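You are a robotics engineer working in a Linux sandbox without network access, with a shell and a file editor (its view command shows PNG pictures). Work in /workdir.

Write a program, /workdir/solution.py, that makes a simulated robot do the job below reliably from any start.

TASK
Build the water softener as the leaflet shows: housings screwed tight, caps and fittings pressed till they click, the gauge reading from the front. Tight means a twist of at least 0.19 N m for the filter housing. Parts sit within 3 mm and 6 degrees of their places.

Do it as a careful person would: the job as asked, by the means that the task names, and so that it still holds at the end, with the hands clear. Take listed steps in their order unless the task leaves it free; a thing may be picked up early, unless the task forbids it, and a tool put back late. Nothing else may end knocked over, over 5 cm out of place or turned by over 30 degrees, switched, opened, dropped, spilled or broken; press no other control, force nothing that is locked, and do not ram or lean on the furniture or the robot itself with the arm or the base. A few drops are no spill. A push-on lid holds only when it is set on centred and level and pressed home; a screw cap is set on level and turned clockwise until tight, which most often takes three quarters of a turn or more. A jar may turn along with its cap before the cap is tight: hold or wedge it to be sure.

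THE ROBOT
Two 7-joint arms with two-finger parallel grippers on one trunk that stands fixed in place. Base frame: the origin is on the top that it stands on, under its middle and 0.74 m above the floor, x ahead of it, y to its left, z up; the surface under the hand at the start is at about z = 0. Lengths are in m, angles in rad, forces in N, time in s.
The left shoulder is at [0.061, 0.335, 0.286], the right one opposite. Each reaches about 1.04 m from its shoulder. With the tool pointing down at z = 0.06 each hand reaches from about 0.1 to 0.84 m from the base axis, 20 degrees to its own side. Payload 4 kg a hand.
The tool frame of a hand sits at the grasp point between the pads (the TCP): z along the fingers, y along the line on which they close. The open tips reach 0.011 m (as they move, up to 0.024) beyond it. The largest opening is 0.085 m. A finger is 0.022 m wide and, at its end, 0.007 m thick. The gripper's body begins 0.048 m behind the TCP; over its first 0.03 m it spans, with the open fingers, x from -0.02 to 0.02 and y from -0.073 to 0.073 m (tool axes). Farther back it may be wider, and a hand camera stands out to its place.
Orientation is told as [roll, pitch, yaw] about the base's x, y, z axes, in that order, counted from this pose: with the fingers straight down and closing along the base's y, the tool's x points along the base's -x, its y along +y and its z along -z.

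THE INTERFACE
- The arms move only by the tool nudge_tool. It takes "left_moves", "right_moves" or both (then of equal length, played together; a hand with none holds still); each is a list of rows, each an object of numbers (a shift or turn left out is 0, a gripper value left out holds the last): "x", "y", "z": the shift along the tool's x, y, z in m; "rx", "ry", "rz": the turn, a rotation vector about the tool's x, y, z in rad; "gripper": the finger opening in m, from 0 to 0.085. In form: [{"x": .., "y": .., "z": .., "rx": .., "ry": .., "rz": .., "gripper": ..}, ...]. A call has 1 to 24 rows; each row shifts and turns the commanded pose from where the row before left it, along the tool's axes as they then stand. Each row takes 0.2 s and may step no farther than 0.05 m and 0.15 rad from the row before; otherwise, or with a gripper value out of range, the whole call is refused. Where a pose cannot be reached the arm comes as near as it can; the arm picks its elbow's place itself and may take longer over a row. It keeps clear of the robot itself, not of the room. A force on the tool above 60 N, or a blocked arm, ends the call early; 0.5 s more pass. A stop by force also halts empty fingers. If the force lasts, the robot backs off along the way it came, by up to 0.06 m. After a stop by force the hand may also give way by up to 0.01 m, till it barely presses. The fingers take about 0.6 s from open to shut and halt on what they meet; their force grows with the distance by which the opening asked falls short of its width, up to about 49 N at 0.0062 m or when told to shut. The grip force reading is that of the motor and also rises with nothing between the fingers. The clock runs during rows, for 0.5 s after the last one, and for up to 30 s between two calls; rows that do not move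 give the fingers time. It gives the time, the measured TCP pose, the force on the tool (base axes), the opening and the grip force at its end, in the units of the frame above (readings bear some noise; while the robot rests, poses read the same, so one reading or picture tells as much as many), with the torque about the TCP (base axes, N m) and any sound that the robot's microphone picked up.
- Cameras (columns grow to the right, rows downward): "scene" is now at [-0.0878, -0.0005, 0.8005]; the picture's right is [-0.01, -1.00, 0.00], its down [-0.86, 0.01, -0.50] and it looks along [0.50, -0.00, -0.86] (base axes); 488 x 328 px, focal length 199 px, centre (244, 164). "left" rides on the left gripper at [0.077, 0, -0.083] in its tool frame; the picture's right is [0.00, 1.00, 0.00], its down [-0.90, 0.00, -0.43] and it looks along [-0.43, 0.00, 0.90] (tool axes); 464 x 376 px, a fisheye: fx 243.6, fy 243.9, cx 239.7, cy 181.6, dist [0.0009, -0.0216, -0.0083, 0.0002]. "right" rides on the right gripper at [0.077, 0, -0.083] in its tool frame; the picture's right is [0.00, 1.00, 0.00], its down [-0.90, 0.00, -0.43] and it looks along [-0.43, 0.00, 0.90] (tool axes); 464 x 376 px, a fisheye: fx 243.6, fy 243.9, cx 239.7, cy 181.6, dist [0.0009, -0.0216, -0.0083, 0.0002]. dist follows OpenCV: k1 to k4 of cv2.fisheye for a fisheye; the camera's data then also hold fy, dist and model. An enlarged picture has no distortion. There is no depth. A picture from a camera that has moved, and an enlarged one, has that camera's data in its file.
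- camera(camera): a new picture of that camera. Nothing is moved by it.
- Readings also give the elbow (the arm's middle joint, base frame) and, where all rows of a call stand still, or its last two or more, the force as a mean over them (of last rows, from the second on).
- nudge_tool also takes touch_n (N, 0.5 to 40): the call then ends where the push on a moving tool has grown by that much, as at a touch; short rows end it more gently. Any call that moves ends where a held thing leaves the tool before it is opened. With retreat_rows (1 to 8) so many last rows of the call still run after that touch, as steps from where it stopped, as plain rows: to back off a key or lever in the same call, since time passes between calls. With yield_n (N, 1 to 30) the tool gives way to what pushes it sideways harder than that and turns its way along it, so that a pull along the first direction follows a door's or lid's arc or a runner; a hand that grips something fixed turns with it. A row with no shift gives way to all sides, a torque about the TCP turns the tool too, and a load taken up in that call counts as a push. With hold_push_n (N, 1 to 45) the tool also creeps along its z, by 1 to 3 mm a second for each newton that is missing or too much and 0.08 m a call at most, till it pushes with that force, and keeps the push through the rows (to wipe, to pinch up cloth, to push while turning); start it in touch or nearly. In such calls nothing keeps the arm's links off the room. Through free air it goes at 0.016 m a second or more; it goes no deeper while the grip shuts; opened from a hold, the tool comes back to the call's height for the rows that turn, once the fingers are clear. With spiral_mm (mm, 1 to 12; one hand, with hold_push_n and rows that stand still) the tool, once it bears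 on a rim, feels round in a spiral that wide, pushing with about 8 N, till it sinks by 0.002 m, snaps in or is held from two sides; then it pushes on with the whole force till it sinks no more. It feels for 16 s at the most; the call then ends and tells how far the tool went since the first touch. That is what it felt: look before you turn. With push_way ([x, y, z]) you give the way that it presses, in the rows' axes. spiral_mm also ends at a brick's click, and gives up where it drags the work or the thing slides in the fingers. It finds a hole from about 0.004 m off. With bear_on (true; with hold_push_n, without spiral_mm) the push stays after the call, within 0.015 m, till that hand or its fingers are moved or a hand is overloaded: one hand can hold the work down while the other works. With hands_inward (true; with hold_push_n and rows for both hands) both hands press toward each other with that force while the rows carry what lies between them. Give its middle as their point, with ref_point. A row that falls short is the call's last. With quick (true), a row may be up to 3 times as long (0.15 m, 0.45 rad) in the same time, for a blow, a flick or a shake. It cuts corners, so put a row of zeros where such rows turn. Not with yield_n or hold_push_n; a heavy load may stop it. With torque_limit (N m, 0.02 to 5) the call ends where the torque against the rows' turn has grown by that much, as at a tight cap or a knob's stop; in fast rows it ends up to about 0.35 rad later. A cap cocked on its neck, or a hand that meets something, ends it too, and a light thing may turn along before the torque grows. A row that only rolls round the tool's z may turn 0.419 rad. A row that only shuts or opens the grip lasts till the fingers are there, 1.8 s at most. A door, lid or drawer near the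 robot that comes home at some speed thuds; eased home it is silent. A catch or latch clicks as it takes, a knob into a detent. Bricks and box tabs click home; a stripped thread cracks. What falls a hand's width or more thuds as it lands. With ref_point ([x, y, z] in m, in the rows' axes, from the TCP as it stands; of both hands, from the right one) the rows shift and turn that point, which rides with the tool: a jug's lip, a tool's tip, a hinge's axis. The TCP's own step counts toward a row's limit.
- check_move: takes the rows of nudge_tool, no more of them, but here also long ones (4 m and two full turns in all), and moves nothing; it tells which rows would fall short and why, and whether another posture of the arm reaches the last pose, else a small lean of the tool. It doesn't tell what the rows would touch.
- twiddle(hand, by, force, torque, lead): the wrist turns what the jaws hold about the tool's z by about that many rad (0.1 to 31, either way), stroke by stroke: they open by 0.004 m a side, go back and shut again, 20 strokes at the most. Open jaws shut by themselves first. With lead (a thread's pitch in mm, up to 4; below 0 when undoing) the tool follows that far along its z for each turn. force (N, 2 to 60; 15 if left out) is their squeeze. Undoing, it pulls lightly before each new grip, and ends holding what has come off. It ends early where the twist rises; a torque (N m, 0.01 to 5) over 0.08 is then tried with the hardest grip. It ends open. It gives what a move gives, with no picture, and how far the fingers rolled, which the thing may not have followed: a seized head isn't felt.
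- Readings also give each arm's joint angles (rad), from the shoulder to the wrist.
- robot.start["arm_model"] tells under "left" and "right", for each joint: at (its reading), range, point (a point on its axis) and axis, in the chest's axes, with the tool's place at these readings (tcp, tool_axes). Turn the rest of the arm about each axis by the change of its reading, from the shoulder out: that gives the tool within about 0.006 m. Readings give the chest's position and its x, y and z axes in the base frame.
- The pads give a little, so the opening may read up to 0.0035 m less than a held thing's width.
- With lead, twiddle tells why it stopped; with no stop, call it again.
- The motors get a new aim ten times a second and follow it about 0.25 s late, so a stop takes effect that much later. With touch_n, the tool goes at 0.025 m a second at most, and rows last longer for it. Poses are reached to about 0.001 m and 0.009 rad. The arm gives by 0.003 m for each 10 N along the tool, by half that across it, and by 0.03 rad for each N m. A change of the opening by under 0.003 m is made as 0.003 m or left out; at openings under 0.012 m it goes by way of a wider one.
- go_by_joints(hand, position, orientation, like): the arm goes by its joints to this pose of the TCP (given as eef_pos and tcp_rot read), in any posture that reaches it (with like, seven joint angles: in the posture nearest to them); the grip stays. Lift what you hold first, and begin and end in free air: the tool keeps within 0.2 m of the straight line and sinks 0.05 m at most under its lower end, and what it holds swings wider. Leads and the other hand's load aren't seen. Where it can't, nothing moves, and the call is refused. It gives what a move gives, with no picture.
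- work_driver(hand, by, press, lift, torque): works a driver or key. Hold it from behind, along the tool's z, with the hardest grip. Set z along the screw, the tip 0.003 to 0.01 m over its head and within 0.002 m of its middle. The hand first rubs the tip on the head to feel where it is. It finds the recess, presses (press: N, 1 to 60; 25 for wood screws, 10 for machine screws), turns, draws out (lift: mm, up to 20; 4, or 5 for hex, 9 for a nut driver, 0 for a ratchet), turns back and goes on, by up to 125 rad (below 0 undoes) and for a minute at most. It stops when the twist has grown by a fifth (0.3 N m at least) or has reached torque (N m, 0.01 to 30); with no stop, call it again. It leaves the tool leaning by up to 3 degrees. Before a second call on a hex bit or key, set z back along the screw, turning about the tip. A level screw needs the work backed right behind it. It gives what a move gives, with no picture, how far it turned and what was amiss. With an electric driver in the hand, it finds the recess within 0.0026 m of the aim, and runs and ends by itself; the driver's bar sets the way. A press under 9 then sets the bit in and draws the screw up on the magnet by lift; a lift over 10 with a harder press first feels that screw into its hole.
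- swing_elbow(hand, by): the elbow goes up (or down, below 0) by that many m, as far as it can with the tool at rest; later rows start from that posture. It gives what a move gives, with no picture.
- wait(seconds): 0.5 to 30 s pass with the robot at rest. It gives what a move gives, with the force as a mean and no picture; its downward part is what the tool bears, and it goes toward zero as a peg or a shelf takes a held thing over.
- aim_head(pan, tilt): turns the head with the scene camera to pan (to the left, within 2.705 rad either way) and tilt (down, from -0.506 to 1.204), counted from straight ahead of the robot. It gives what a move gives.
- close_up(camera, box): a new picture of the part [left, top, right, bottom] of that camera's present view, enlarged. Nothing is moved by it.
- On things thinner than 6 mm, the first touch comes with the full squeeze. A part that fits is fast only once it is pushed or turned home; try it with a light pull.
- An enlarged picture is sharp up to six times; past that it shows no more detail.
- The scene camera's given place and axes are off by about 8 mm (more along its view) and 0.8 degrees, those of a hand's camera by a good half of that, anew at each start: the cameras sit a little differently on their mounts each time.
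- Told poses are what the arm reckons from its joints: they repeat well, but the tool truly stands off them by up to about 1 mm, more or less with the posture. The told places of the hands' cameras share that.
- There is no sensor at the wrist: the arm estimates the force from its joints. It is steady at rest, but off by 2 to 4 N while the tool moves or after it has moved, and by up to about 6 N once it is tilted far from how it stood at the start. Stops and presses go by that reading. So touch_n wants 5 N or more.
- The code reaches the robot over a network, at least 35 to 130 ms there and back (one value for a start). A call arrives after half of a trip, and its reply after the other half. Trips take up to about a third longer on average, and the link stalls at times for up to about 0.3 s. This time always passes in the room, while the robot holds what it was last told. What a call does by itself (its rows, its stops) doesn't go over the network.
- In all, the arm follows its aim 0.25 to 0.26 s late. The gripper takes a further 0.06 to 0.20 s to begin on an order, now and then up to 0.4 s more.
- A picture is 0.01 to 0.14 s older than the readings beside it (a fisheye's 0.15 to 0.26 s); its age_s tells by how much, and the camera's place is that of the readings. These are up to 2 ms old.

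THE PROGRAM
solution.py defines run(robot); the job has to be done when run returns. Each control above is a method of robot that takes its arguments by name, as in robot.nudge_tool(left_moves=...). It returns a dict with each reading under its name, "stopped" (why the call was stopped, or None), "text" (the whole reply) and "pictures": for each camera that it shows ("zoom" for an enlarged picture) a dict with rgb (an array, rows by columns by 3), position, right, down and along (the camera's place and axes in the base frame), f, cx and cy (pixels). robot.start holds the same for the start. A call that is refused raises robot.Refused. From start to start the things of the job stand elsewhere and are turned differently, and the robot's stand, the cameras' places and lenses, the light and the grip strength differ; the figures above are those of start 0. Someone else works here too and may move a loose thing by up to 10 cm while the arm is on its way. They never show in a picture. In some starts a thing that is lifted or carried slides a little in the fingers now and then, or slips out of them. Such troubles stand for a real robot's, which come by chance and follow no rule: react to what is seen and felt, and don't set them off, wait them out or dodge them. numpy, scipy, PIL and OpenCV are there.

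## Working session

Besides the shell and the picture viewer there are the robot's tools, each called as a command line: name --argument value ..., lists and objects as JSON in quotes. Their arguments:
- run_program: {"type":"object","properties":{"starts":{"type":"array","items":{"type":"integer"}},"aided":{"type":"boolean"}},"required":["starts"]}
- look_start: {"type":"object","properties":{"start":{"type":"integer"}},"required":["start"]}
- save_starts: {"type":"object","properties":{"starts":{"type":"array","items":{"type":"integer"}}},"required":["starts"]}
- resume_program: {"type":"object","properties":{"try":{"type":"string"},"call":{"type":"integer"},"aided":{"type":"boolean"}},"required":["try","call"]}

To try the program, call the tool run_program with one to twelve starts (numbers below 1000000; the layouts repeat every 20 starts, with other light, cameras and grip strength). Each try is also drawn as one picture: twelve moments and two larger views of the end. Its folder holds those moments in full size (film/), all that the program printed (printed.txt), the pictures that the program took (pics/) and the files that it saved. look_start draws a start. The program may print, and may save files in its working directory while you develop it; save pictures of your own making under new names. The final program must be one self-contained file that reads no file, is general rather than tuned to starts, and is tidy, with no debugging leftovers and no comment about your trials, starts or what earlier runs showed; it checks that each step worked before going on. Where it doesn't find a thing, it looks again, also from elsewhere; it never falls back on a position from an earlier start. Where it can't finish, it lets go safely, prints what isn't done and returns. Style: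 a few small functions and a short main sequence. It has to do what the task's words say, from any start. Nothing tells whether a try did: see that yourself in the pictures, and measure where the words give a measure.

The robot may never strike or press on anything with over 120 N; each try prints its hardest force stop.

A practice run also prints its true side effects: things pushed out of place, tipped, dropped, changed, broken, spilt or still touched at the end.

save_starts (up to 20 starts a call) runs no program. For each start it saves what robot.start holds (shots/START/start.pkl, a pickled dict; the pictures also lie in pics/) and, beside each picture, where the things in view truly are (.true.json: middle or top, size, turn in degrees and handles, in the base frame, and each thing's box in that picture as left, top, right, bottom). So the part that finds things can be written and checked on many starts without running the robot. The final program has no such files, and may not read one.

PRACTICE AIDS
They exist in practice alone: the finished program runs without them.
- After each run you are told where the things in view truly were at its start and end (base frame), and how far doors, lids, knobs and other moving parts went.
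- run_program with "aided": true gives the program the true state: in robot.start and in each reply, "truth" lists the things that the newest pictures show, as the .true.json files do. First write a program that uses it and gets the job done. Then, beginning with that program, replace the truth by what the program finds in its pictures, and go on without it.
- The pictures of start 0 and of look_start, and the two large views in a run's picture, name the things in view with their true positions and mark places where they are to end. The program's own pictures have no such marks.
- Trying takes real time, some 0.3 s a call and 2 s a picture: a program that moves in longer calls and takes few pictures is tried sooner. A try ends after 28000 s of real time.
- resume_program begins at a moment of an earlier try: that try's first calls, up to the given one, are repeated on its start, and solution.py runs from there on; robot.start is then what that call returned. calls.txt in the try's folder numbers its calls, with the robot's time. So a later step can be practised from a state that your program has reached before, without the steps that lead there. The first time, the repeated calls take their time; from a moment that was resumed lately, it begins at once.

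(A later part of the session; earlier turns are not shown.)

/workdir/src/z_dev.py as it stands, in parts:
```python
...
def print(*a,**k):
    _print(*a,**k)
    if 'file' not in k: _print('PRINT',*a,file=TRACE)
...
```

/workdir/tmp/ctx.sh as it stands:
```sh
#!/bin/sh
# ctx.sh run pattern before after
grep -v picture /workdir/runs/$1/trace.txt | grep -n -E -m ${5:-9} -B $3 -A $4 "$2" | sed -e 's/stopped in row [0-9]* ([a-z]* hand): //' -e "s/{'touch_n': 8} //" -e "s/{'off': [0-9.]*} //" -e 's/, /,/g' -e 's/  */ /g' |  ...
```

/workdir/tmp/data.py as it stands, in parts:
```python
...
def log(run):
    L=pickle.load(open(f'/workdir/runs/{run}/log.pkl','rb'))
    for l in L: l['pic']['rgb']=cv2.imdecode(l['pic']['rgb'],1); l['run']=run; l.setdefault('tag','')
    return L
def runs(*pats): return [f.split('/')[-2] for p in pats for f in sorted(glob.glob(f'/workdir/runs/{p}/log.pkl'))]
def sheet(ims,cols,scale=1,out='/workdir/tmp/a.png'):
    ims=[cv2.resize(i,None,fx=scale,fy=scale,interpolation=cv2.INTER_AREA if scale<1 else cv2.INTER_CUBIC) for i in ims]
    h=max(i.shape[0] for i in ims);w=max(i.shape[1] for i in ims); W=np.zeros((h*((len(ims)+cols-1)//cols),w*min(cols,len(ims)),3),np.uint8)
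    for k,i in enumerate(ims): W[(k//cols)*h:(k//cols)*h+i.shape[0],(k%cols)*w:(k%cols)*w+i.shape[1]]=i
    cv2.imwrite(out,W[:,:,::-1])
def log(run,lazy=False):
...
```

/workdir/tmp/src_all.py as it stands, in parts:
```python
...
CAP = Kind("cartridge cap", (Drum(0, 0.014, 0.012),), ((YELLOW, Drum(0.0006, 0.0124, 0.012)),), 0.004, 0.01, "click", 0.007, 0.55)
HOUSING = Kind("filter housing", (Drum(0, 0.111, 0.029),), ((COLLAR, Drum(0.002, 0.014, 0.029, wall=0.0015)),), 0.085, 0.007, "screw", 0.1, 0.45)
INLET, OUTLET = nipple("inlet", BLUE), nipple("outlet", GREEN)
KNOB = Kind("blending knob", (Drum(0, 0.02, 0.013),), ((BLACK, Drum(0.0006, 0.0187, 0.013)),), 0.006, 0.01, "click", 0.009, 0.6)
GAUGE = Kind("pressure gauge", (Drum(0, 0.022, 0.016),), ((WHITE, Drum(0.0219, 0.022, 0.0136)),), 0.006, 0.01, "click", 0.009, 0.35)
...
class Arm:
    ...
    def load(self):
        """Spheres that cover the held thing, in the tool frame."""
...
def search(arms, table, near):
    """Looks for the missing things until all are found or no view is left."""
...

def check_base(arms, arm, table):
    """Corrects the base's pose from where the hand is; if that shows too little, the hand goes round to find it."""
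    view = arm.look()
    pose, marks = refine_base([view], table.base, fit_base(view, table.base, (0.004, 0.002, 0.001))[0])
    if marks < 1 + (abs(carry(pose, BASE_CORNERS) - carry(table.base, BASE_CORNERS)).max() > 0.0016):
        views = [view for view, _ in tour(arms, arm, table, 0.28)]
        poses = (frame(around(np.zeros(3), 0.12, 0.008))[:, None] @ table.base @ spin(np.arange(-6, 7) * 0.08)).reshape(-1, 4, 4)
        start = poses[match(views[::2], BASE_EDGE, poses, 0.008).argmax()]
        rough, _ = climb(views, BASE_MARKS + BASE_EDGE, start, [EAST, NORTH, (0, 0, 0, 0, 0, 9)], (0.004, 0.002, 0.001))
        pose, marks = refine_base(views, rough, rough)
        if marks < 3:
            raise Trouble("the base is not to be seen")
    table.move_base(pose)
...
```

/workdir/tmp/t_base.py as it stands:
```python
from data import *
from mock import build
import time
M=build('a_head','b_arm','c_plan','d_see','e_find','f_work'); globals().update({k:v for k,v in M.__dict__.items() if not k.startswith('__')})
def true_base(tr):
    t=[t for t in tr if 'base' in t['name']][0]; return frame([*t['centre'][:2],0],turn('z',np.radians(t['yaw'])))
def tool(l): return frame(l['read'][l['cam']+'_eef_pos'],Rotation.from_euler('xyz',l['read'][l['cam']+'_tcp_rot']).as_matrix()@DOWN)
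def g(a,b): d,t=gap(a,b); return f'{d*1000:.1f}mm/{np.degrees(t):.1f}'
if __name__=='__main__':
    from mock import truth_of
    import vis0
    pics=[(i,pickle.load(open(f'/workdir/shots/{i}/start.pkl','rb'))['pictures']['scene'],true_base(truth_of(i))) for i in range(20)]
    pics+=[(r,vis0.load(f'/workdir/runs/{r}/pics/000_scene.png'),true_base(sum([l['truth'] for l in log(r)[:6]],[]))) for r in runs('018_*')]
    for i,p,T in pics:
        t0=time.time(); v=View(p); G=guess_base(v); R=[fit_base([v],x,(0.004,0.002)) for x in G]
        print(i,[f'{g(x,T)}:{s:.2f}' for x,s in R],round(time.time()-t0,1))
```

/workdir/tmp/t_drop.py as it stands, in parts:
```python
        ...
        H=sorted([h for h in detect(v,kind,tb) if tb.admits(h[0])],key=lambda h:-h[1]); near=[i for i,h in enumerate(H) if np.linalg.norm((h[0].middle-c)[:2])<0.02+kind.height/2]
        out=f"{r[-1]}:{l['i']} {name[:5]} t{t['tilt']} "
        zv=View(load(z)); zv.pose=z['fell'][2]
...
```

View /workdir/runs/024_start3/film.png

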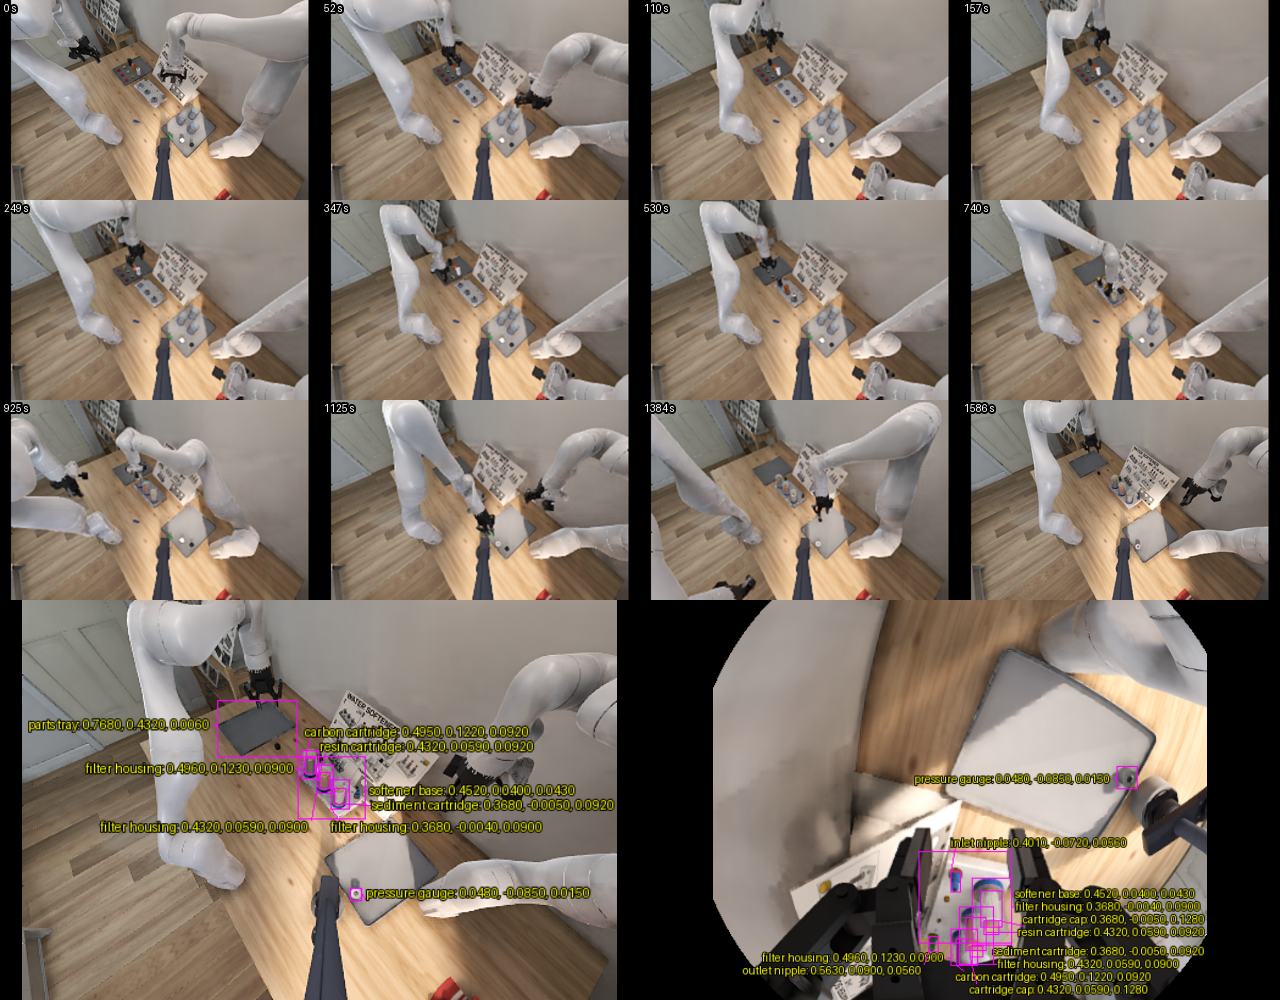

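```bash
cd /workdir && F='s/stopped in row [0-9]* ([a-z]* hand): //'; sed -n 651,671p runs/024_start3/trace.txt | grep -v picture | sed -e "$F" -e 's/, /,/g'| cut -c1-170; echo == 2; tmp/ctx.sh 024_start2 "did not go on" 9 1; echo == 5;  tmp/ctx.sh 024_start5 "get round" 9 8; echo == 7; tmp/ctx.sh 024_start7 "get round" 6 0; tmp/ctx.sh 024_start7 "not to be seen" 10 0; echo == 10; tmp/ctx.sh 024_start10 "did not click" 26 22
```

```text
== plan outlet nipple left aside cost 10.2 width 0.017 lean 0.75 0.82 [0.6041 0.4434 0.004 ] cpu 45
645 1102.8 L slide<travel<go<approach  [0.3959,0.0466,0.1811] [0.0,-0.007,2.122] F [-1.9,-0.7,-1.1] w 0.0299 0.1  
646 1106.9 L swing<travel<go<approach {'off': 0.06} [0.1123,-0.0251,0.1808] [0.0,-0.749,-2.3] F [0.3,-0.3,2.2] w 0.0299 0.1  
647 1108.8 L slide<travel<go<approach  [0.1125,-0.0249,0.1011] [0.0,-0.751,-2.302] F [-1.2,-0.8,1.6] w 0.0299 0.1  
648 1109.6 L grip<approach<pick  [0.1125,-0.0249,0.1011] [0.0,-0.751,-2.302] F [-1.2,-0.9,1.7] w 0.0299 0.0  
    examine outlet nipple 1 0.55  [ 0.106  -0.0315  0.0125] tilt 90 | err 0.0 -0.5 -0.5 true tilt 90
651 1113.5 L slide<approach<pick {'touch_n': 8} [0.1116,-0.0259,0.0565] [-0.002,-0.75,-2.309] F [-0.6,-0.8,2.2] w 0.0299 0.0  
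    examine outlet nipple 2 0.53  [ 0.106  -0.0314  0.0125] tilt 90 | err 0.0 -0.4 -0.5 true tilt 90
654 1116.8 L slide<approach<pick {'touch_n': 8} [0.112,-0.0248,0.0309] [0.0,-0.75,-2.311] F [-1.7,-1.4,2.9] w 0.0299 0.1  
655 1122.4 L grip<pick  [0.1117,-0.0247,0.0311] [-0.003,-0.75,-2.298] F [-1.7,-1.4,3.1] w 0.0187 52.1  
656 1123.5 L slide<rise<pick  [0.1117,-0.0246,0.0607] [-0.007,-0.747,-2.295] F [-0.8,-1.5,-1.4] w 0.0191 53.2  
657 1125.4 L slide<travel<set_down  [0.1115,-0.0251,0.14] [0.002,-0.749,-2.309] F [-2.0,-1.5,0.9] w 0.0167 46.8  
658 1137.3 L swing<travel<set_down {'off': 0.02} [0.588,0.4345,0.1412] [0.003,0.822,-2.609] F [-3.0,-0.8,-1.7] w 0.0167 47.4  
659 1138.2 L slide<travel<set_down  [0.5883,0.4339,0.0648] [0.005,0.824,-2.609] F [-5.1,-0.3,-0.9] w 0.0167 46.5  
    hold outlet nipple sunk 0 [0.6042 0.4433 0.056 ] tilt 0 | err -2.8 -1.7 1.0 true tilt 1
662 1143.0 L slide<lower<set_down {'touch_n': 8} [0.5882,0.4346,0.0348] [0.0,0.824,-2.62] F [-2.7,0.3,0.4] w 0.0167 47.1 STOP touch 
663 1144.0 L grip<release<set_down  [0.5882,0.4345,0.0347] [-0.005,0.815,-2.625] F [-2.5,0.2,-0.5] w 0.0304 0.1  
664 1145.2 L slide<rise<set_down  [0.5881,0.4344,0.0848] [-0.003,0.815,-2.623] F [-2.1,0.1,-1.1] w 0.0304 0.1  
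== 2
82-122 198.5 R grip<pick [0.1236,0.0397,0.0286] [0.007,0.003,-2.36] F [1.1,0.9,1.2] w 0.032 21.0 
83-123 199.5 R slide<rise<pick [0.1236,0.0395,0.0583] [0.007,0.003,-2.36] F [0.6,1.9,0.6] w 0.032 21.3 
84-124 203.0 R swing<travel<insert [0.4369,-0.2192,0.1411] [0.009,0.004,1.92] F [0.5,0.7,0.8] w 0.032 21.4 
85- refine 1 marks 3 off 1.1 mm 0.2 [ 0.4337 -0.1904] -174.6 | true [0.433,-0.192] -175.0
86- hold sealing ring sunk 0 [ 0.4365 -0.2189 0.1207] tilt 0 | err 0.5 -0.9 0.7 true tilt 0
87-129 206.2 R slide<insert [0.4367,-0.2189,0.1408] [0.009,0.002,1.922] F [0.6,0.7,0.8] w 0.032 21.1 
88-130 210.2 R slide<lower<insert [0.4359,-0.2196,0.1078] [0.011,0.002,1.922] F [0.7,-0.4,2.0] w 0.032 21.4 STOP touch 
89-131 217.1 R push<insert {'hold_push_n': 8,'spiral_mm': 4} [0.436,-0.221,0.1005] [0.007,0.0,1.922] F [1.0,0.3,0.2] w 0.032 21.4 STOP it sank and bears again,or is held from two sides {'the right tool went sin
90-132 218.9 R push<insert {'hold_push_n': 2} [0.4358,-0.2209,0.0982] [0.007,0.0,1.922] F [1.2,0.3,1.3] w 0.032 20.6 
91:PRINT sealing ring: it did not go on to its seat
92-133 220.2 R slide<rise<recover [0.4356,-0.2209,0.1583] [0.007,0.0,1.922] F [-0.4,0.7,0.6] w 0.032 21.3 
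== 5
93-130 196.4 R swing<travel<go<outlook [0.1756,-0.0385,0.2604] [0.0,-0.002,-3.14] F [1.0,0.8,0.0] w 0.0584 0.1 
94- examine sealing ring 1 0.87 [ 0.1758 -0.0379 0.0085] tilt 0 | err 0.8 -0.9 -0.5 true tilt 0
95-== plan sealing ring right final cost 1.8 width 0.032 lean 0.0 0.0 [ 0.4118 -0.1558 0.046 ] cpu 25
96-133 200.3 R swing<travel<go<approach [0.176,-0.0378,0.0978] [0.002,-0.003,2.88] F [0.6,0.1,0.6] w 0.0584 0.1 
97-134 201.3 R grip<approach<pick [0.1761,-0.0379,0.0989] [0.002,-0.003,2.88] F [0.2,-0.1,-0.2] w 0.0464 0.0 
98- examine sealing ring 1 0.92 [ 0.1748 -0.0375 0.0085] tilt 0 | err -0.2 -0.5 -0.5 true tilt 0
99-137 205.2 R slide<approach<pick [0.1749,-0.0379,0.0532] [0.002,0.005,2.88] F [1.0,0.7,-1.4] w 0.0464 0.1 
100- examine sealing ring 2 0.89 [ 0.1745 -0.0376 0.0085] tilt 0 | err -0.5 -0.6 -0.5 true tilt 0
101-140 208.3 R slide<approach<pick [0.1745,-0.0372,0.0333] [0.005,0.0,2.88] F [-0.2,0.9,2.2] w 0.0464 0.5 STOP touch 
102:PRINT sealing ring: the hand did not get round it
103-141 209.2 R grip<recover [0.1745,-0.0373,0.0332] [0.005,0.0,2.878] F [0.2,0.8,0.8] w 0.0584 0.0 
104-142 210.4 R slide<rise<recover [0.1748,-0.037,0.0937] [0.002,0.0,2.88] F [0.8,1.3,-0.8] w 0.0584 0.1 
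105-== plan sealing ring right final cost 1.8 width 0.032 lean 0.0 0.0 [ 0.4118 -0.1558 0.046 ] cpu 25
106-143 212.8 R swing<travel<go<approach [0.1747,-0.0376,0.0987] [-0.001,0.0,-2.88] F [1.0,-0.1,-1.7] w 0.0584 0.0 
107-144 214.0 R grip<approach<pick [0.1747,-0.0375,0.0986] [-0.001,0.0,-2.88] F [1.0,-0.1,-1.6] w 0.0464 0.0 
108- examine sealing ring 1 0.92 [ 0.1749 -0.038 0.0085] tilt 0 | err -0.1 -1.0 -0.5 true tilt 0
109-147 217.7 R slide<approach<pick [0.1747,-0.0385,0.0537] [-0.001,0.0,-2.88] F [0.2,-0.4,0.5] w 0.0464 0.0 
110- examine sealing ring 2 0.90 [ 0.1748 -0.0381 0.0085] tilt 0 | err -0.2 -1.1 -0.5 true tilt 0
== 7
384-466 899.2 L slide<travel<go<approach [0.1364,0.0178,0.0994] [-0.002,0.0,-2.435] F [0.1,0.9,2.1] w 0.0304 0.0 
385-467 900.0 L grip<approach<pick [0.1366,0.0177,0.1001] [0.0,0.0,-2.435] F [0.1,0.9,1.8] w 0.0304 0.1 
386- examine outlet nipple 1 0.67 [0.1315 0.0134 0.0125] tilt 90 | err -0.5 0.4 -0.5 true tilt 90
387-470 904.0 L slide<approach<pick [0.1375,0.0187,0.0551] [-0.002,0.0,-2.426] F [-0.8,-1.3,1.1] w 0.0304 0.1 
388- examine outlet nipple 2 0.66 [0.1315 0.0134 0.0125] tilt 90 | err -0.5 0.4 -0.5 true tilt 90
389-473 907.2 L slide<approach<pick [0.1372,0.0178,0.0354] [-0.002,0.0,-2.426] F [-0.3,0.7,3.5] w 0.0304 0.4 STOP touch 
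390:PRINT outlet nipple: the hand did not get round it
482-575 1062.2 R slide<rise<pick [0.0837,-0.1032,0.0646] [0.002,0.148,2.36] F [-0.3,-0.6,-0.4] w 0.0316 40.4 
483-576 1063.8 R slide<travel<insert [0.0837,-0.1035,0.2046] [0.002,0.148,2.36] F [-0.7,-1.5,0.9] w 0.0316 40.0 
484-577 1077.1 R swing<travel<insert [0.4225,0.1125,0.2042] [0.002,0.15,-0.452] F [-1.8,-0.4,1.0] w 0.0312 48.3 
485-578 1078.2 R slide<travel<insert [0.4225,0.1124,0.1038] [0.004,0.148,-0.452] F [-0.9,-1.7,2.2] w 0.0312 48.2 
486- refine 1 marks 0 off 0.0 mm 0.0 [0.3918 0.1644] 72.4 | true [0.393,0.164] 72.0
487-581 1081.2 R swing<travel<go<tour [0.3922,0.1093,0.2798] [0.002,0.005,0.0] F [-1.2,-0.9,0.8] w 0.0312 48.0 
488-584 1084.5 R swing<travel<go<tour [0.3923,0.2193,0.2796] [0.002,-0.002,-0.002] F [0.2,-1.8,1.2] w 0.0312 48.1 
489-587 1093.9 R swing<travel<go<tour [0.364,0.212,0.2801] [-0.002,0.0,-2.614] F [-0.5,-0.5,1.2] w 0.0312 47.7 
490-590 1096.5 R swing<travel<go<tour [0.4194,0.1158,0.2797] [-0.002,0.0,-2.614] F [-2.1,-0.2,0.5] w 0.0312 48.1 
491- refine 4 marks 1 off 0.5 mm 0.2 [0.3924 0.1642] 72.2 | true [0.393,0.164] 72.0
492:PRINT pressure gauge: the base is not to be seen
== 10
413-498 1012.7 L swing<travel<insert [0.423,0.0115,0.2127] [-0.002,-0.002,1.088] F [-0.5,0.0,0.7] w 0.0164 43.5 
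414-499 1014.0 L slide<travel<insert [0.4233,0.0114,0.1117] [-0.003,0.0,1.089] F [-1.2,-0.4,2.2] w 0.0164 43.6 
415- refine 1 marks 3 off 1.5 mm 0.1 [0.3665 0.1201] -42.7 | true [0.366,0.121] -43.0
416- hold outlet nipple sunk 0 [0.4231 0.0113 0.0945] tilt 0 | err -0.9 -0.7 -0.5 true tilt 0
417-504 1017.6 L slide<insert [0.422,0.0098,0.112] [-0.002,0.0,1.088] F [-0.3,0.0,1.4] w 0.0164 43.1 
418-505 1021.9 L slide<lower<insert [0.4215,0.0108,0.0742] [-0.002,0.0,1.088] F [-0.4,-0.1,2.5] w 0.0164 43.1 STOP touch 
419-506 1024.5 L push<press_home {'hold_push_n': 45} [0.4216,0.0102,0.0671] [0.0,-0.002,1.086] F [-8.4,8.3,42.8] w 0.0164 43.4 
420-507 1026.3 L push<press_home {'hold_push_n': 2} [0.4215,0.0105,0.0684] [0.004,-0.005,1.087] F [-0.4,0.7,2.5] w 0.0164 43.3 
421-508 1027.3 L grip<release<let_go<press_home [0.4215,0.0105,0.0683] [0.004,-0.005,1.087] F [-0.4,0.6,1.6] w 0.03 0.0 
422-509 1028.6 L slide<rise<let_go<press_home [0.4219,0.0105,0.1161] [0.002,-0.005,1.087] F [-0.2,-1.6,-0.8] w 0.03 0.1 
423-510 1029.5 L swing<travel<go<reach_over [0.4219,0.0108,0.1205] [-0.002,0.002,1.087] F [0.7,-0.8,0.0] w 0.03 0.1 
424-511 1030.7 L grip<reach_over<feel_top<press_home [0.4219,0.0108,0.1204] [-0.002,0.002,1.087] F [0.7,-0.8,0.0] w 0.0 41.4 
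425-512 1033.5 L slide<lower<feel_top<press_home [0.422,0.0103,0.1021] [-0.002,0.002,1.087] F [-1.1,0.3,0.9] w 0.0 44.1 STOP touch 
426-513 1036.2 L push<feel_top<press_home {'hold_push_n': 45} [0.4253,0.0078,0.1011] [-0.016,0.004,1.087] F [-6.3,6.9,45.0] w 0.0 43.4 
427-514 1038.1 L push<feel_top<press_home {'touch_n': 9} [0.4262,0.007,0.1021] [-0.019,0.004,1.087] F [-0.3,0.2,4.6] w 0.0 40.4 STOP touch 
428-515 1039.9 L push<feel_top<press_home {'hold_push_n': 2} [0.4258,0.0074,0.1022] [-0.019,0.004,1.087] F [0.0,0.0,1.1] w 0.0 40.7 
429-516 1041.0 L slide<rise<feel_top<press_home [0.4253,0.0076,0.1214] [-0.019,0.004,1.087] F [0.2,-0.5,0.1] w 0.0 40.5 
430- proud 1.5
431-517 1041.8 L swing<travel<go<reach_over [0.4222,0.0099,0.1205] [0.0,0.0,1.087] F [-0.2,-0.9,2.3] w 0.0 40.8 
432-518 1042.7 L grip<reach_over<feel_top<press_home [0.4217,0.0109,0.1206] [0.0,0.0,1.087] F [-0.6,-1.2,2.6] w 0.0 41.0 
433-519 1045.7 L slide<lower<feel_top<press_home [0.4224,0.01,0.1022] [0.002,0.0,1.087] F [-1.8,-1.1,2.8] w 0.0 41.1 STOP touch 
434-520 1048.3 L push<feel_top<press_home {'hold_push_n': 45} [0.426,0.0075,0.1012] [-0.016,0.002,1.089] F [-7.9,5.4,45.4] w 0.0 43.8 
435-521 1050.4 L push<feel_top<press_home {'touch_n': 9} [0.4272,0.007,0.1024] [-0.019,0.002,1.089] F [-0.3,-1.6,4.9] w 0.0 40.6 STOP touch 
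436-522 1052.2 L push<feel_top<press_home {'hold_push_n': 2} [0.4261,0.0076,0.1025] [-0.017,0.002,1.089] F [-0.4,-1.3,1.1] w 0.0 41.1 
437-523 1053.2 L slide<rise<feel_top<press_home [0.426,0.0074,0.1222] [-0.017,0.002,1.089] F [-0.1,-0.4,-0.4] w 0.0 41.1 
438- proud 1.8
439:PRINT outlet nipple: it did not click
440-524 1054.3 L grip<recover [0.4259,0.0075,0.1222] [-0.017,0.002,1.089] F [-0.2,-0.3,-0.3] w 0.0121 0.1 
441-525 1055.7 L slide<rise<recover [0.4265,0.0073,0.1829] [-0.017,0.003,1.089] F [-0.3,-1.6,0.1] w 0.0121 0.0 
442-== plan outlet nipple left final cost 1.4 width 0.017 lean 0.0 0.0 [0.4218 0.0104 0.034 ] cpu 37
443-526 1057.0 L swing<travel<go<approach [0.4216,0.0102,0.1426] [0.0,0.006,1.047] F [0.1,0.1,2.6] w 0.0121 0.0 
444-527 1058.2 L grip<approach<pick [0.4217,0.0103,0.1428] [0.0,0.006,1.047] F [0.2,0.1,2.6] w 0.0308 0.1 
445- examine outlet nipple 1 0.53 [0.4226 0.0119 0.0555] tilt 0 | err 0.6 0.9 -1.5 true tilt 0
446-530 1062.2 L slide<approach<pick [0.4223,0.012,0.0974] [-0.002,-0.007,1.047] F [0.4,-0.7,1.9] w 0.0308 0.1 
447- examine outlet nipple 2 0.55 [0.4227 0.0122 0.0555] tilt 0 | err 0.7 1.2 -1.5 true tilt 0
448-533 1065.5 L slide<approach<pick [0.4223,0.0118,0.0732] [0.002,0.0,1.045] F [-0.4,2.3,1.6] w 0.0308 0.0 
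449-534 1066.8 L grip<pick [0.4224,0.0118,0.0734] [0.0,0.0,1.045] F [-0.2,2.0,2.1] w 0.0164 39.2 
450-535 1067.8 L slide<rise<pick [0.4228,0.0124,0.1026] [0.0,0.0,1.045] F [-1.0,1.1,-0.6] w 0.0164 38.9 
451-536 1068.7 L slide<travel<insert [0.4224,0.0127,0.1235] [0.0,0.0,1.045] F [-0.9,-1.7,-0.2] w 0.0164 38.9 
452-537 1069.5 L swing<travel<insert [0.4219,0.0103,0.1232] [0.0,0.0,1.045] F [-1.1,-1.5,0.0] w 0.0164 38.8 
453-538 1070.3 L slide<travel<insert [0.4211,0.01,0.1118] [0.002,0.0,1.045] F [-1.5,-1.2,1.5] w 0.0164 38.7 
454- refine 1 marks 3 off 0.3 mm 0.0 [0.3664 0.1203] -42.7 | true [0.366,0.121] -43.0
455- hold outlet nipple sunk 0 [0.4217 0.0107 0.0943] tilt 0 | err 0.7 0.7 -1.7 true tilt 0
456-543 1074.0 L slide<insert [0.4215,0.0103,0.1122] [0.0,0.0,1.045] F [-1.4,-1.0,1.5] w 0.0164 38.5 
457-544 1077.8 L slide<lower<insert [0.4219,0.0112,0.0787] [0.002,-0.002,1.045] F [-1.3,0.7,0.1] w 0.0164 39.4 STOP touch 
458-545 1095.3 L push<insert {'hold_push_n': 12,'spiral_mm': 4} [0.4199,0.0129,0.0729] [-0.056,0.016,1.073] F [3.4,-4.7,10.1] w 0.0164 39.5 {'the left tool went since the first touch': '[-0.0021,0.0018,-0.0002]
459-546 1097.1 L push<insert {'hold_push_n': 2} [0.4199,0.0131,0.0732] [-0.058,0.014,1.075] F [6.3,-6.4,2.2] w 0.0164 39.4 
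460-547 1099.7 L push<press_home {'hold_push_n': 45} [0.4211,0.0127,0.0677] [-0.049,0.015,1.075] F [-2.3,1.6,44.7] w 0.0168 40.0 {'heard': 'snap'}
461-548 1101.6 L push<press_home {'hold_push_n': 2} [0.4209,0.0127,0.0677] [-0.049,0.015,1.075] F [8.6,-8.7,-0.4] w 0.0168 39.8 
```

```bash
cd /workdir && cat > tmp/t_press.py <<'E'
import glob,re,collections,sys
for f in sorted(sum([glob.glob(f'/workdir/runs/{p}/trace.txt') for p in sys.argv[1:]],[])):
    kind=None; out=[]
    for l in open(f):
        if l.startswith('== plan'): kind=' '.join(l.split()[2:4])
        if ' push<' in l and ("'hold_push_n': 45" in l or 'touch_n' in l or 'spiral' in l) or 'snap' in l:
            F=re.search(r'F \[(.*?)\]',l).group(1).split(','); lat=(float(F[0])**2+float(F[1])**2)**.5
            what='sp' if 'spiral' in l else 'T' if 'touch_n' in l else 'top' if 'feel_top' in l else '' if '45}' in l else '?'
            out.append(f"{kind.split()[0][:3] if 'nipple' in kind else kind.split()[1][:3]}{'/'+what if what else ''}:{lat:.0f}{'*' if 'snap' in l else '-'}")
    print(f.split('/')[-2][2:],' '.join(out))
E
python tmp/t_press.py '02[0-4]_*'
```

```text
0_start1 
0_start22 
0_start27 
0_start35 
1_start1 rin/sp:1- rin/sp:12- cap:8* cap/sp:0- cap:9* cap/sp:2- cap:11* hou/sp:2- inl:2- inl/top:5* out/sp:2- out:11* kno/sp:2- kno/sp:3- kno/sp:4- kno/sp:2-
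1_start22 rin/sp:0- rin/sp:1- rin/sp:3- rin/sp:1- car/sp:1- car/sp:1- car/sp:1- car/sp:2- car/sp:0- cap/sp:4- cap:16* cap/sp:1- cap:9* cap/sp:4- cap:11*
1_start35 rin/sp:2- car/sp:2- car/sp:3- car/sp:0-
2_start0 
2_start1 cap:8* cap/sp:2- cap:8* cap/sp:3- cap:12*
2_start2 
2_start3 rin/sp:2- cap/sp:5- cap/sp:1* cap/sp:3- cap/sp:2- cap/sp:3- cap/sp:5- cap/sp:5- cap/sp:1- cap/sp:4- cap/sp:1-
2_start4 rin/sp:0- rin/sp:1- rin/sp:0- cap:13* cap/T:1* cap/sp:3- cap/T:2* cap/sp:4- hou/sp:1- hou/sp:2- inl:13* out:11* kno/sp:1* gau/sp:1- gau:8- gau/top:11*
2_start5 
2_start6 car/sp:6- cap:6* cap:8* cap/sp:3- cap:7* inl:3- inl/top:5*
2_start7 
3_start0 
3_start2 
3_start5 
3_start7 
3_start9 
4_start0 cap:9* cap:10* cap:8* inl/sp:3- inl:12* out/sp:2- out:12- out/top:11* kno:13* kno/?:0* gau:10- gau/top:15*
4_start10 rin/sp:1- rin/sp:2- cap:7* cap/sp:2- cap:11* cap:11* inl:14* inl/?:1* out:12- out/top:9- out/T:0- out/top:10- out/T:2- out/sp:6- out:3* kno/sp:1- kno:14* gau:13- gau/top:18*
4_start11 cap:10* cap:8* cap:11* hou/sp:5-
4_start2 rin/sp:1- rin/sp:0- cap:16* cap:14* cap/sp:1- cap:13* hou/sp:3- inl:13- inl/?:1* out/sp:1- out:10* kno/sp:1- kno:9* gau:14* gau/?:1*
4_start3 cap:11* cap:11* cap/sp:1- cap:12* inl:11- inl/?:2* out:12- out/top:16* kno/sp:5- kno/sp:5-
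4_start5 rin/sp:2- cap:8* cap:9* cap/sp:0- cap:12* inl:4- inl/top:5* out/sp:1- out:11* kno:8* gau:6* gau/?:2*
4_start6 cap:4* cap/sp:3- cap:8* cap:8* hou/sp:14-
4_start7 cap:6* cap:10* cap:8* inl:8* out:11* kno:19* gau:15- gau/top:19*
4_start8 cap:6* cap:8* cap:8*
4_start9 rin/sp:3- cap/sp:2* cap:7* cap:10* inl/sp:1- inl:3- inl/top:7* out/sp:2- out:9* kno:9* gau:8* gau/?:1*
```

```bash
cd /workdir/tmp && cat > t_h0.py <<'E'
from t_base import *
ims=[]
for r in ('024_start0','024_start8','024_start6'):
    L=log(r,True); k=0
    for l in L:
        if 'examine' in l and l['examine'][0]=='filter housing' and 'confirm' in l['who'] and k<5:
            im=load(l)['rgb'].copy(); cv2.putText(im,f"{r[-1]}:{l['i']}",(5,40),0,1.4,(255,0,0),3); ims.append(im); k+=1
for r in runs('023_*'):
    L=log(r,True)
    for l in L:
        if 'fell' in l and 'housing' in l['fell'][0]:
            im=load(l)['rgb'].copy(); cv2.putText(im,f"{r[-1]}:{l['i']} t{l['fell'][1]['tilt']}",(5,40),0,1.4,(0,0,255),3); ims.append(im)
print(len(ims),ims[0].shape); sheet(ims,7,0.42)
E
python t_h0.py
```

```text
29 (464, 464, 3)
```

View /workdir/tmp/a.png

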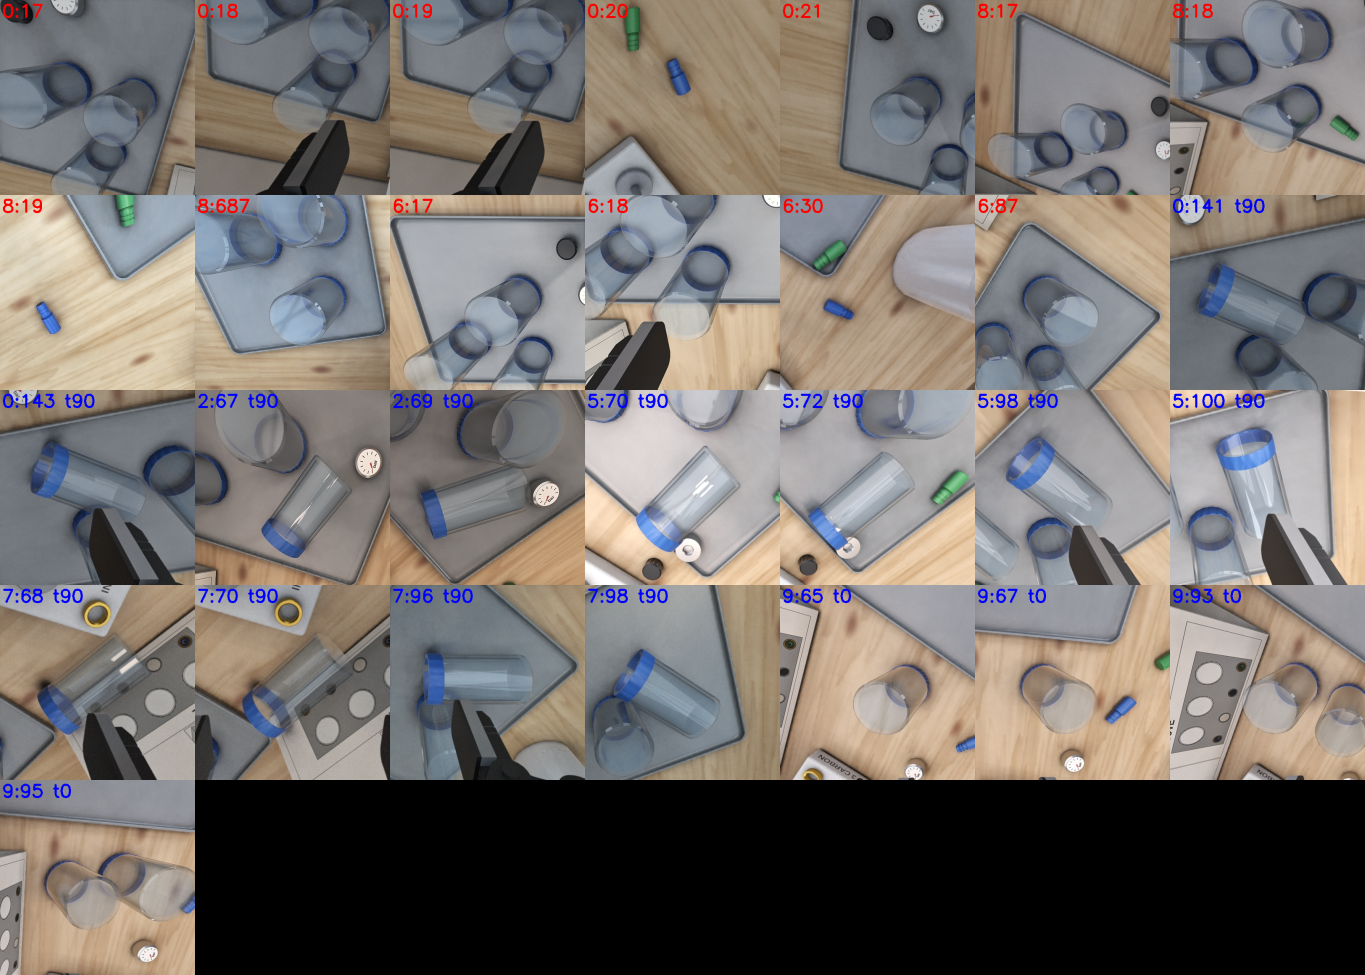

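```bash
cd /workdir/tmp && cat > t_h1.py <<'E'
from t_base import *
ims=[]
def add(l,txt,crop=0.22):
    im=load(l)['rgb']; h=im.shape[0]; k=int(h*crop); im=cv2.resize(im[k:h-k,k:h-k],(300,300)); cv2.putText(im,txt,(5,28),0,0.9,(255,0,0),2); ims.append(im)
L=log('024_start3',True)
for l in L:
    if 'examine' in l and l['examine'][0]=='blending knob' and 'approach' in l['who']: add(l,f"{l['n']}",0.05)
for r in runs('023_*'):
    L=log(r,True)
    for l in L:
        if 'fell' in l and any(k in l['fell'][0] for k in ('cap','gauge','knob')) and l['fell'][1]['tilt']>5: add(l,f"{r[-1]}:{l['i']} t{l['fell'][1]['tilt']}")
print(len(ims)); sheet(ims,9,0.52)
E
python t_h1.py
```

```text
34
```

View /workdir/tmp/a.png

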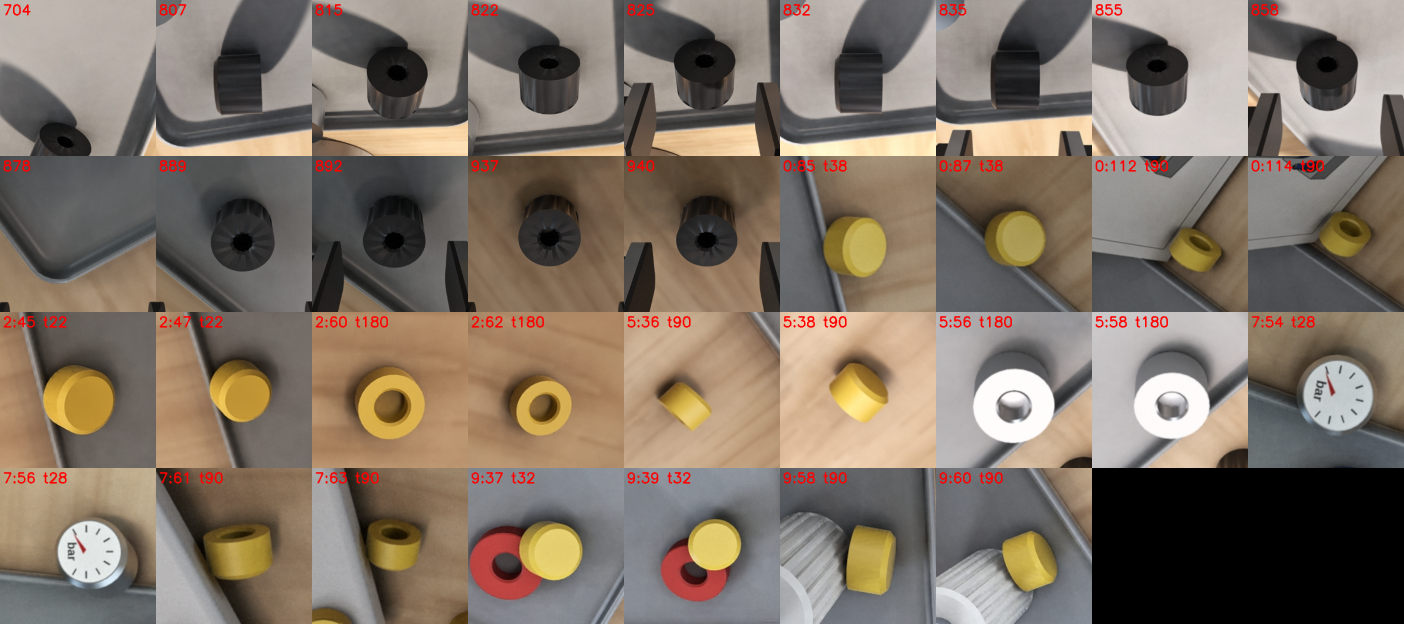

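```bash
cd /workdir && tmp/ctx.sh 024_start9 "another grasp" 5 0 | grep -E "plan|examine|dial|PRINT"; grep -E "plan|dial|examine" runs/024_start9/trace.txt | tail -22 | cut -c1-150; tmp/ctx.sh 024_start10 "passed its limit" 3 2; tmp/ctx.sh 024_start2 "sediment cartridge: it is no" 4 6;  grep -h -B3 -A3 "hou.*spiral\|spiral" runs/024_start2/trace.txt | grep -A4 -B3 "0\.15[0-9]*\]" | cut -c1-200 | head -12
```

```text
426- examine outlet nipple 1 0.32 [0.287 0.4624 0.0125] tilt 90 | err 13.0 -3.6 -13.5 true tilt 0
427:PRINT outlet nipple: it needs another grasp
430-== plan outlet nipple left aside cost 14.3 width 0.017 lean 0.45 1.12 [ 0.3519 -0.2515 0.004 ] cpu 49
434- examine outlet nipple 1 0.66 [0.2722 0.4657 0.0255] tilt 0 | err -1.8 -0.3 -0.5 true tilt 0
435:PRINT outlet nipple: it needs another grasp
491- dial 0.54 [ 0.2538 -0.3418 0.015 ] tilt 0 | err -0.2 -0.8 0.0 true tilt 0 yaw err -30.0
492- examine pressure gauge 1 0.84 [ 0.2538 -0.3418 0.015 ] tilt 0 | err -0.2 -0.8 0.0 true tilt 0 yaw err -30.0
493:PRINT pressure gauge: it needs another grasp
500- dial 0.75 [ 0.254 -0.3414 0.015 ] tilt 0 | err 0.0 -0.4 0.0 true tilt 0 yaw err 0.0
501- examine pressure gauge 1 0.84 [ 0.254 -0.3414 0.015 ] tilt 0 | err 0.0 -0.4 0.0 true tilt 0 yaw err 0.0
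502:PRINT pressure gauge: it needs another grasp
    examine outlet nipple 2 0.63  [0.2726 0.466  0.0255] tilt 0 | err -1.4 -0.0 -0.5 true tilt 0
    examine outlet nipple 1 0.46  [0.369  0.0699 0.0555] tilt 0 | err -4.0 4.9 -0.5 true tilt 0
== plan blending knob right final cost 8.0 width 0.026 lean 0.3 0.3 [0.2988 0.0807 0.034 ] cpu 50
    examine blending knob 1 0.87  [ 0.2788 -0.403   0.014 ] tilt 0
    examine blending knob 2 0.87  [ 0.2788 -0.4029  0.014 ] tilt 0
    examine blending knob 1 0.93  [0.299  0.0792 0.044 ] tilt 0
== plan pressure gauge left final cost 15.6 width 0.032 lean 0.15 0.15 [0.2212 0.0958 0.034 ] cpu 51
    dial 0.54 [ 0.2538 -0.3418  0.015 ] tilt 0 | err -0.2 -0.8 0.0 true tilt 0 yaw err -30.0
    examine pressure gauge 1 0.84  [ 0.2538 -0.3418  0.015 ] tilt 0 | err -0.2 -0.8 0.0 true tilt 0 yaw err -30.0
== plan pressure gauge left final cost 12.6 width 0.032 lean 0.15 0.15 [0.2212 0.0958 0.034 ] cpu 51
    dial 0.75 [ 0.254  -0.3414  0.015 ] tilt 0 | err 0.0 -0.4 0.0 true tilt 0 yaw err 0.0
    examine pressure gauge 1 0.84  [ 0.254  -0.3414  0.015 ] tilt 0 | err 0.0 -0.4 0.0 true tilt 0 yaw err 0.0
== plan pressure gauge left final cost 12.3 width 0.032 lean 0.15 0.15 [0.2212 0.0958 0.034 ] cpu 51
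    dial 0.76 [ 0.2541 -0.3411  0.015 ] tilt 0 | err 0.1 -0.1 0.0 true tilt 0 yaw err 0.0
    examine pressure gauge 1 0.85  [ 0.2541 -0.3411  0.015 ] tilt 0 | err 0.1 -0.1 0.0 true tilt 0 yaw err 0.0
    dial 0.68 [ 0.2542 -0.3412  0.015 ] tilt 0 | err 0.2 -0.2 0.0 true tilt 0 yaw err 0.0
    dial 0.32 [ 0.2568 -0.3411  0.011 ] tilt 0 | err 2.8 -0.1 -4.0 true tilt 0 yaw err -0.5
    examine pressure gauge 2 0.79  [ 0.2542 -0.3412  0.015 ] tilt 0 | err 0.2 -0.2 0.0 true tilt 0 yaw err 0.0
    dial 0.82 [0.2206 0.096  0.0837] tilt 0 | err -0.4 1.0 0.7 true tilt 0 yaw err -0.1
    dial 0.52 [0.2222 0.0974 0.045 ] tilt 0 | err 0.2 0.4 -0.0 true tilt 0 yaw err -60.1
    examine pressure gauge 1 0.33  [0.2222 0.0974 0.045 ] tilt 0 | err 0.2 0.4 -0.0 true tilt 0 yaw err -60.1
    dial 0.87 [0.2213 0.0984 0.045 ] tilt 0 | err -0.7 1.4 -0.0 true tilt 0 yaw err -0.1
65- hold sealing ring sunk 0 [0.32 0.2016 0.1204] tilt 0 | err -0.0 -0.4 -0.6 true tilt 0
66-101 157.7 L slide<insert [0.3219,0.2027,0.1414] [-0.004,-0.152,-2.593] F [-1.9,0.8,0.3] w 0.032 25.4 
67-102 161.5 L slide<lower<insert [0.3216,0.203,0.1091] [-0.004,-0.152,-2.593] F [-0.7,-1.9,2.3] w 0.032 25.2 STOP touch 
68:103 173.2 L push<insert {'hold_push_n': 8,'spiral_mm': 4} [0.3211,0.2024,0.0709] [-0.002,-0.145,-2.59] F [-1.1,0.5,0.6] w 0.032 25.4 STOP the force on the tool passed its limit at 60 N (the readings are from
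69-104 174.6 L grip<release<let_go [0.3212,0.2024,0.0708] [-0.002,-0.145,-2.59] F [-0.5,0.0,0.4] w 0.046 0.2 
70-105 175.7 L slide<rise<let_go [0.3205,0.2026,0.0986] [-0.002,-0.145,-2.59] F [0.7,-0.7,-2.8] w 0.046 0.0 
139-187 297.6 R swing<travel<go<approach [0.2686,0.079,0.1391] [0.002,0.0,-1.304] F [2.4,0.1,0.9] w 0.0452 0.1 
140-188 298.4 R slide<travel<go<approach [0.2687,0.0788,0.1373] [0.002,0.002,-1.305] F [1.4,-0.1,1.0] w 0.0452 0.0 
141-189 299.6 R grip<approach<pick [0.2687,0.0788,0.1372] [0.002,0.002,-1.305] F [1.4,-0.1,1.0] w 0.0491 0.1 
142- examine sediment cartridge 1 0.34 NONE [0.2651 0.0478 0.0215] tilt 90 | err -3.9 -30.2 -19.5 true tilt 0
143:PRINT sediment cartridge: it is no longer where it was
144-192 301.9 R grip<recover [0.2687,0.0788,0.1372] [0.002,0.002,-1.305] F [1.4,-0.1,1.0] w 0.0612 0.1 
145-193 303.2 R slide<rise<recover [0.2692,0.0784,0.1967] [0.002,0.002,-1.305] F [1.1,0.1,-0.6] w 0.0612 0.1 
146-194 304.6 R swing<travel<go<outlook [0.1816,0.0284,0.2603] [0.001,-0.002,-1.047] F [2.3,0.7,0.6] w 0.0612 0.1 
147-197 307.8 R swing<travel<go<outlook [0.1317,0.1162,0.26] [-0.002,-0.005,-1.049] F [1.6,0.0,1.0] w 0.0612 0.0 
148- examine sediment cartridge 1 0.28 NONE [0.2705 0.0765 0.0405] tilt 0 | err 1.5 -1.5 -0.5 true tilt 0
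149-200 312.0 R swing<travel<go<outlook [0.4134,-0.1004,0.2599] [-0.003,-0.002,-2.62] F [0.7,0.7,0.8] w 0.0612 0.0 
131 217.1 R push<insert {'hold_push_n': 8, 'spiral_mm': 4} [0.436, -0.221, 0.1005] [0.007, 0.0, 1.922] F [1.0, 0.3, 0.2] w 0.032 21.4 STOP stopped in row 10 (right hand): it sank and bears again, or i
132 218.9 R push<insert {'hold_push_n': 2} [0.4358, -0.2209, 0.0982] [0.007, 0.0, 1.922] F [1.2, 0.3, 1.3] w 0.032 20.6  
PRINT sealing ring: it did not go on to its seat
133 220.2 R slide<rise<recover  [0.4356, -0.2209, 0.1583] [0.007, 0.0, 1.922] F [-0.4, 0.7, 0.6] w 0.032 21.3  
--
    hold sealing ring sunk 0 [ 0.4361 -0.2171  0.1202] tilt 0 | err 0.1 -0.1 0.2 true tilt 0
154 248.5 R slide<insert  [0.4356, -0.2188, 0.1401] [-0.007, -0.005, 1.662] F [1.3, 1.0, 1.2] w 0.032 21.5  
155 252.2 R slide<lower<insert {'touch_n': 8} [0.436, -0.2194, 0.1084] [-0.007, -0.005, 1.662] F [0.8, 0.4, 1.1] w 0.032 21.1 STOP stopped in row 16 (right hand): touch 
--
--
    hold cartridge cap sunk 0 [ 0.3463 -0.2267  0.1651] tilt 0 | err -0.7 0.3 1.1 true tilt 0
379 548.6 L slide<insert  [0.3464, -0.2267, 0.1857] [0.0, 0.012, 2.969] F [0.6, 1.1, -0.1] w 0.0231 46.7  
```

```bash
cd /workdir/tmp && cat > t_h2.py <<'E'
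from t_base import *
ims=[]
for r in runs('024_*'):
    L=log(r,True); kind=None
    for l in L:
        if 'plan' in l: pass
        if 'check_base' in l['who'] and 'tour' not in l['who'] and kind=='pressure gauge':
            im=load(l)['rgb'].copy(); cv2.putText(im,f"{r[4:]}:{l['i']}",(5,30),0,0.9,(255,0,0),2); ims.append(im)
        if 'plan' in l: p=l['plan']; kind=p['things'][p['thing']][0]
sheet(ims,4,0.75); print(len(ims))
E
python t_h2.py; grep -h -A25 "plan pressure gauge" ../runs/024_*/trace.txt | grep refine
```

```text
7
    refine 1 marks 2 off 0.6 mm 0.1 [ 0.4076 -0.1521] 129.5 | true [0.409, -0.152] 129.0
    refine 1 marks 1 off 0.3 mm 0.2 [0.3681 0.1206] -42.6 | true [0.366, 0.121] -43.0
    refine 1 marks 1 off 0.8 mm 0.1 [ 0.4326 -0.1901] -175.5 | true [0.433, -0.191] -176.0
    refine 1 marks 3 off 0.2 mm 0.1 [ 0.3957 -0.1767] -37.1 | true [0.395, -0.177] -37.0
    refine 1 marks 0 off 0.0 mm 0.0 [0.3918 0.1644] 72.4 | true [0.393, 0.164] 72.0
    refine 1 marks 2 off 0.5 mm 0.6 [0.3922 0.1642] 71.8 | true [0.393, 0.164] 72.0
    refine 1 marks 3 off 1.6 mm 0.2 [0.269  0.1313] -12.1 | true [0.27, 0.131] -12.0
```

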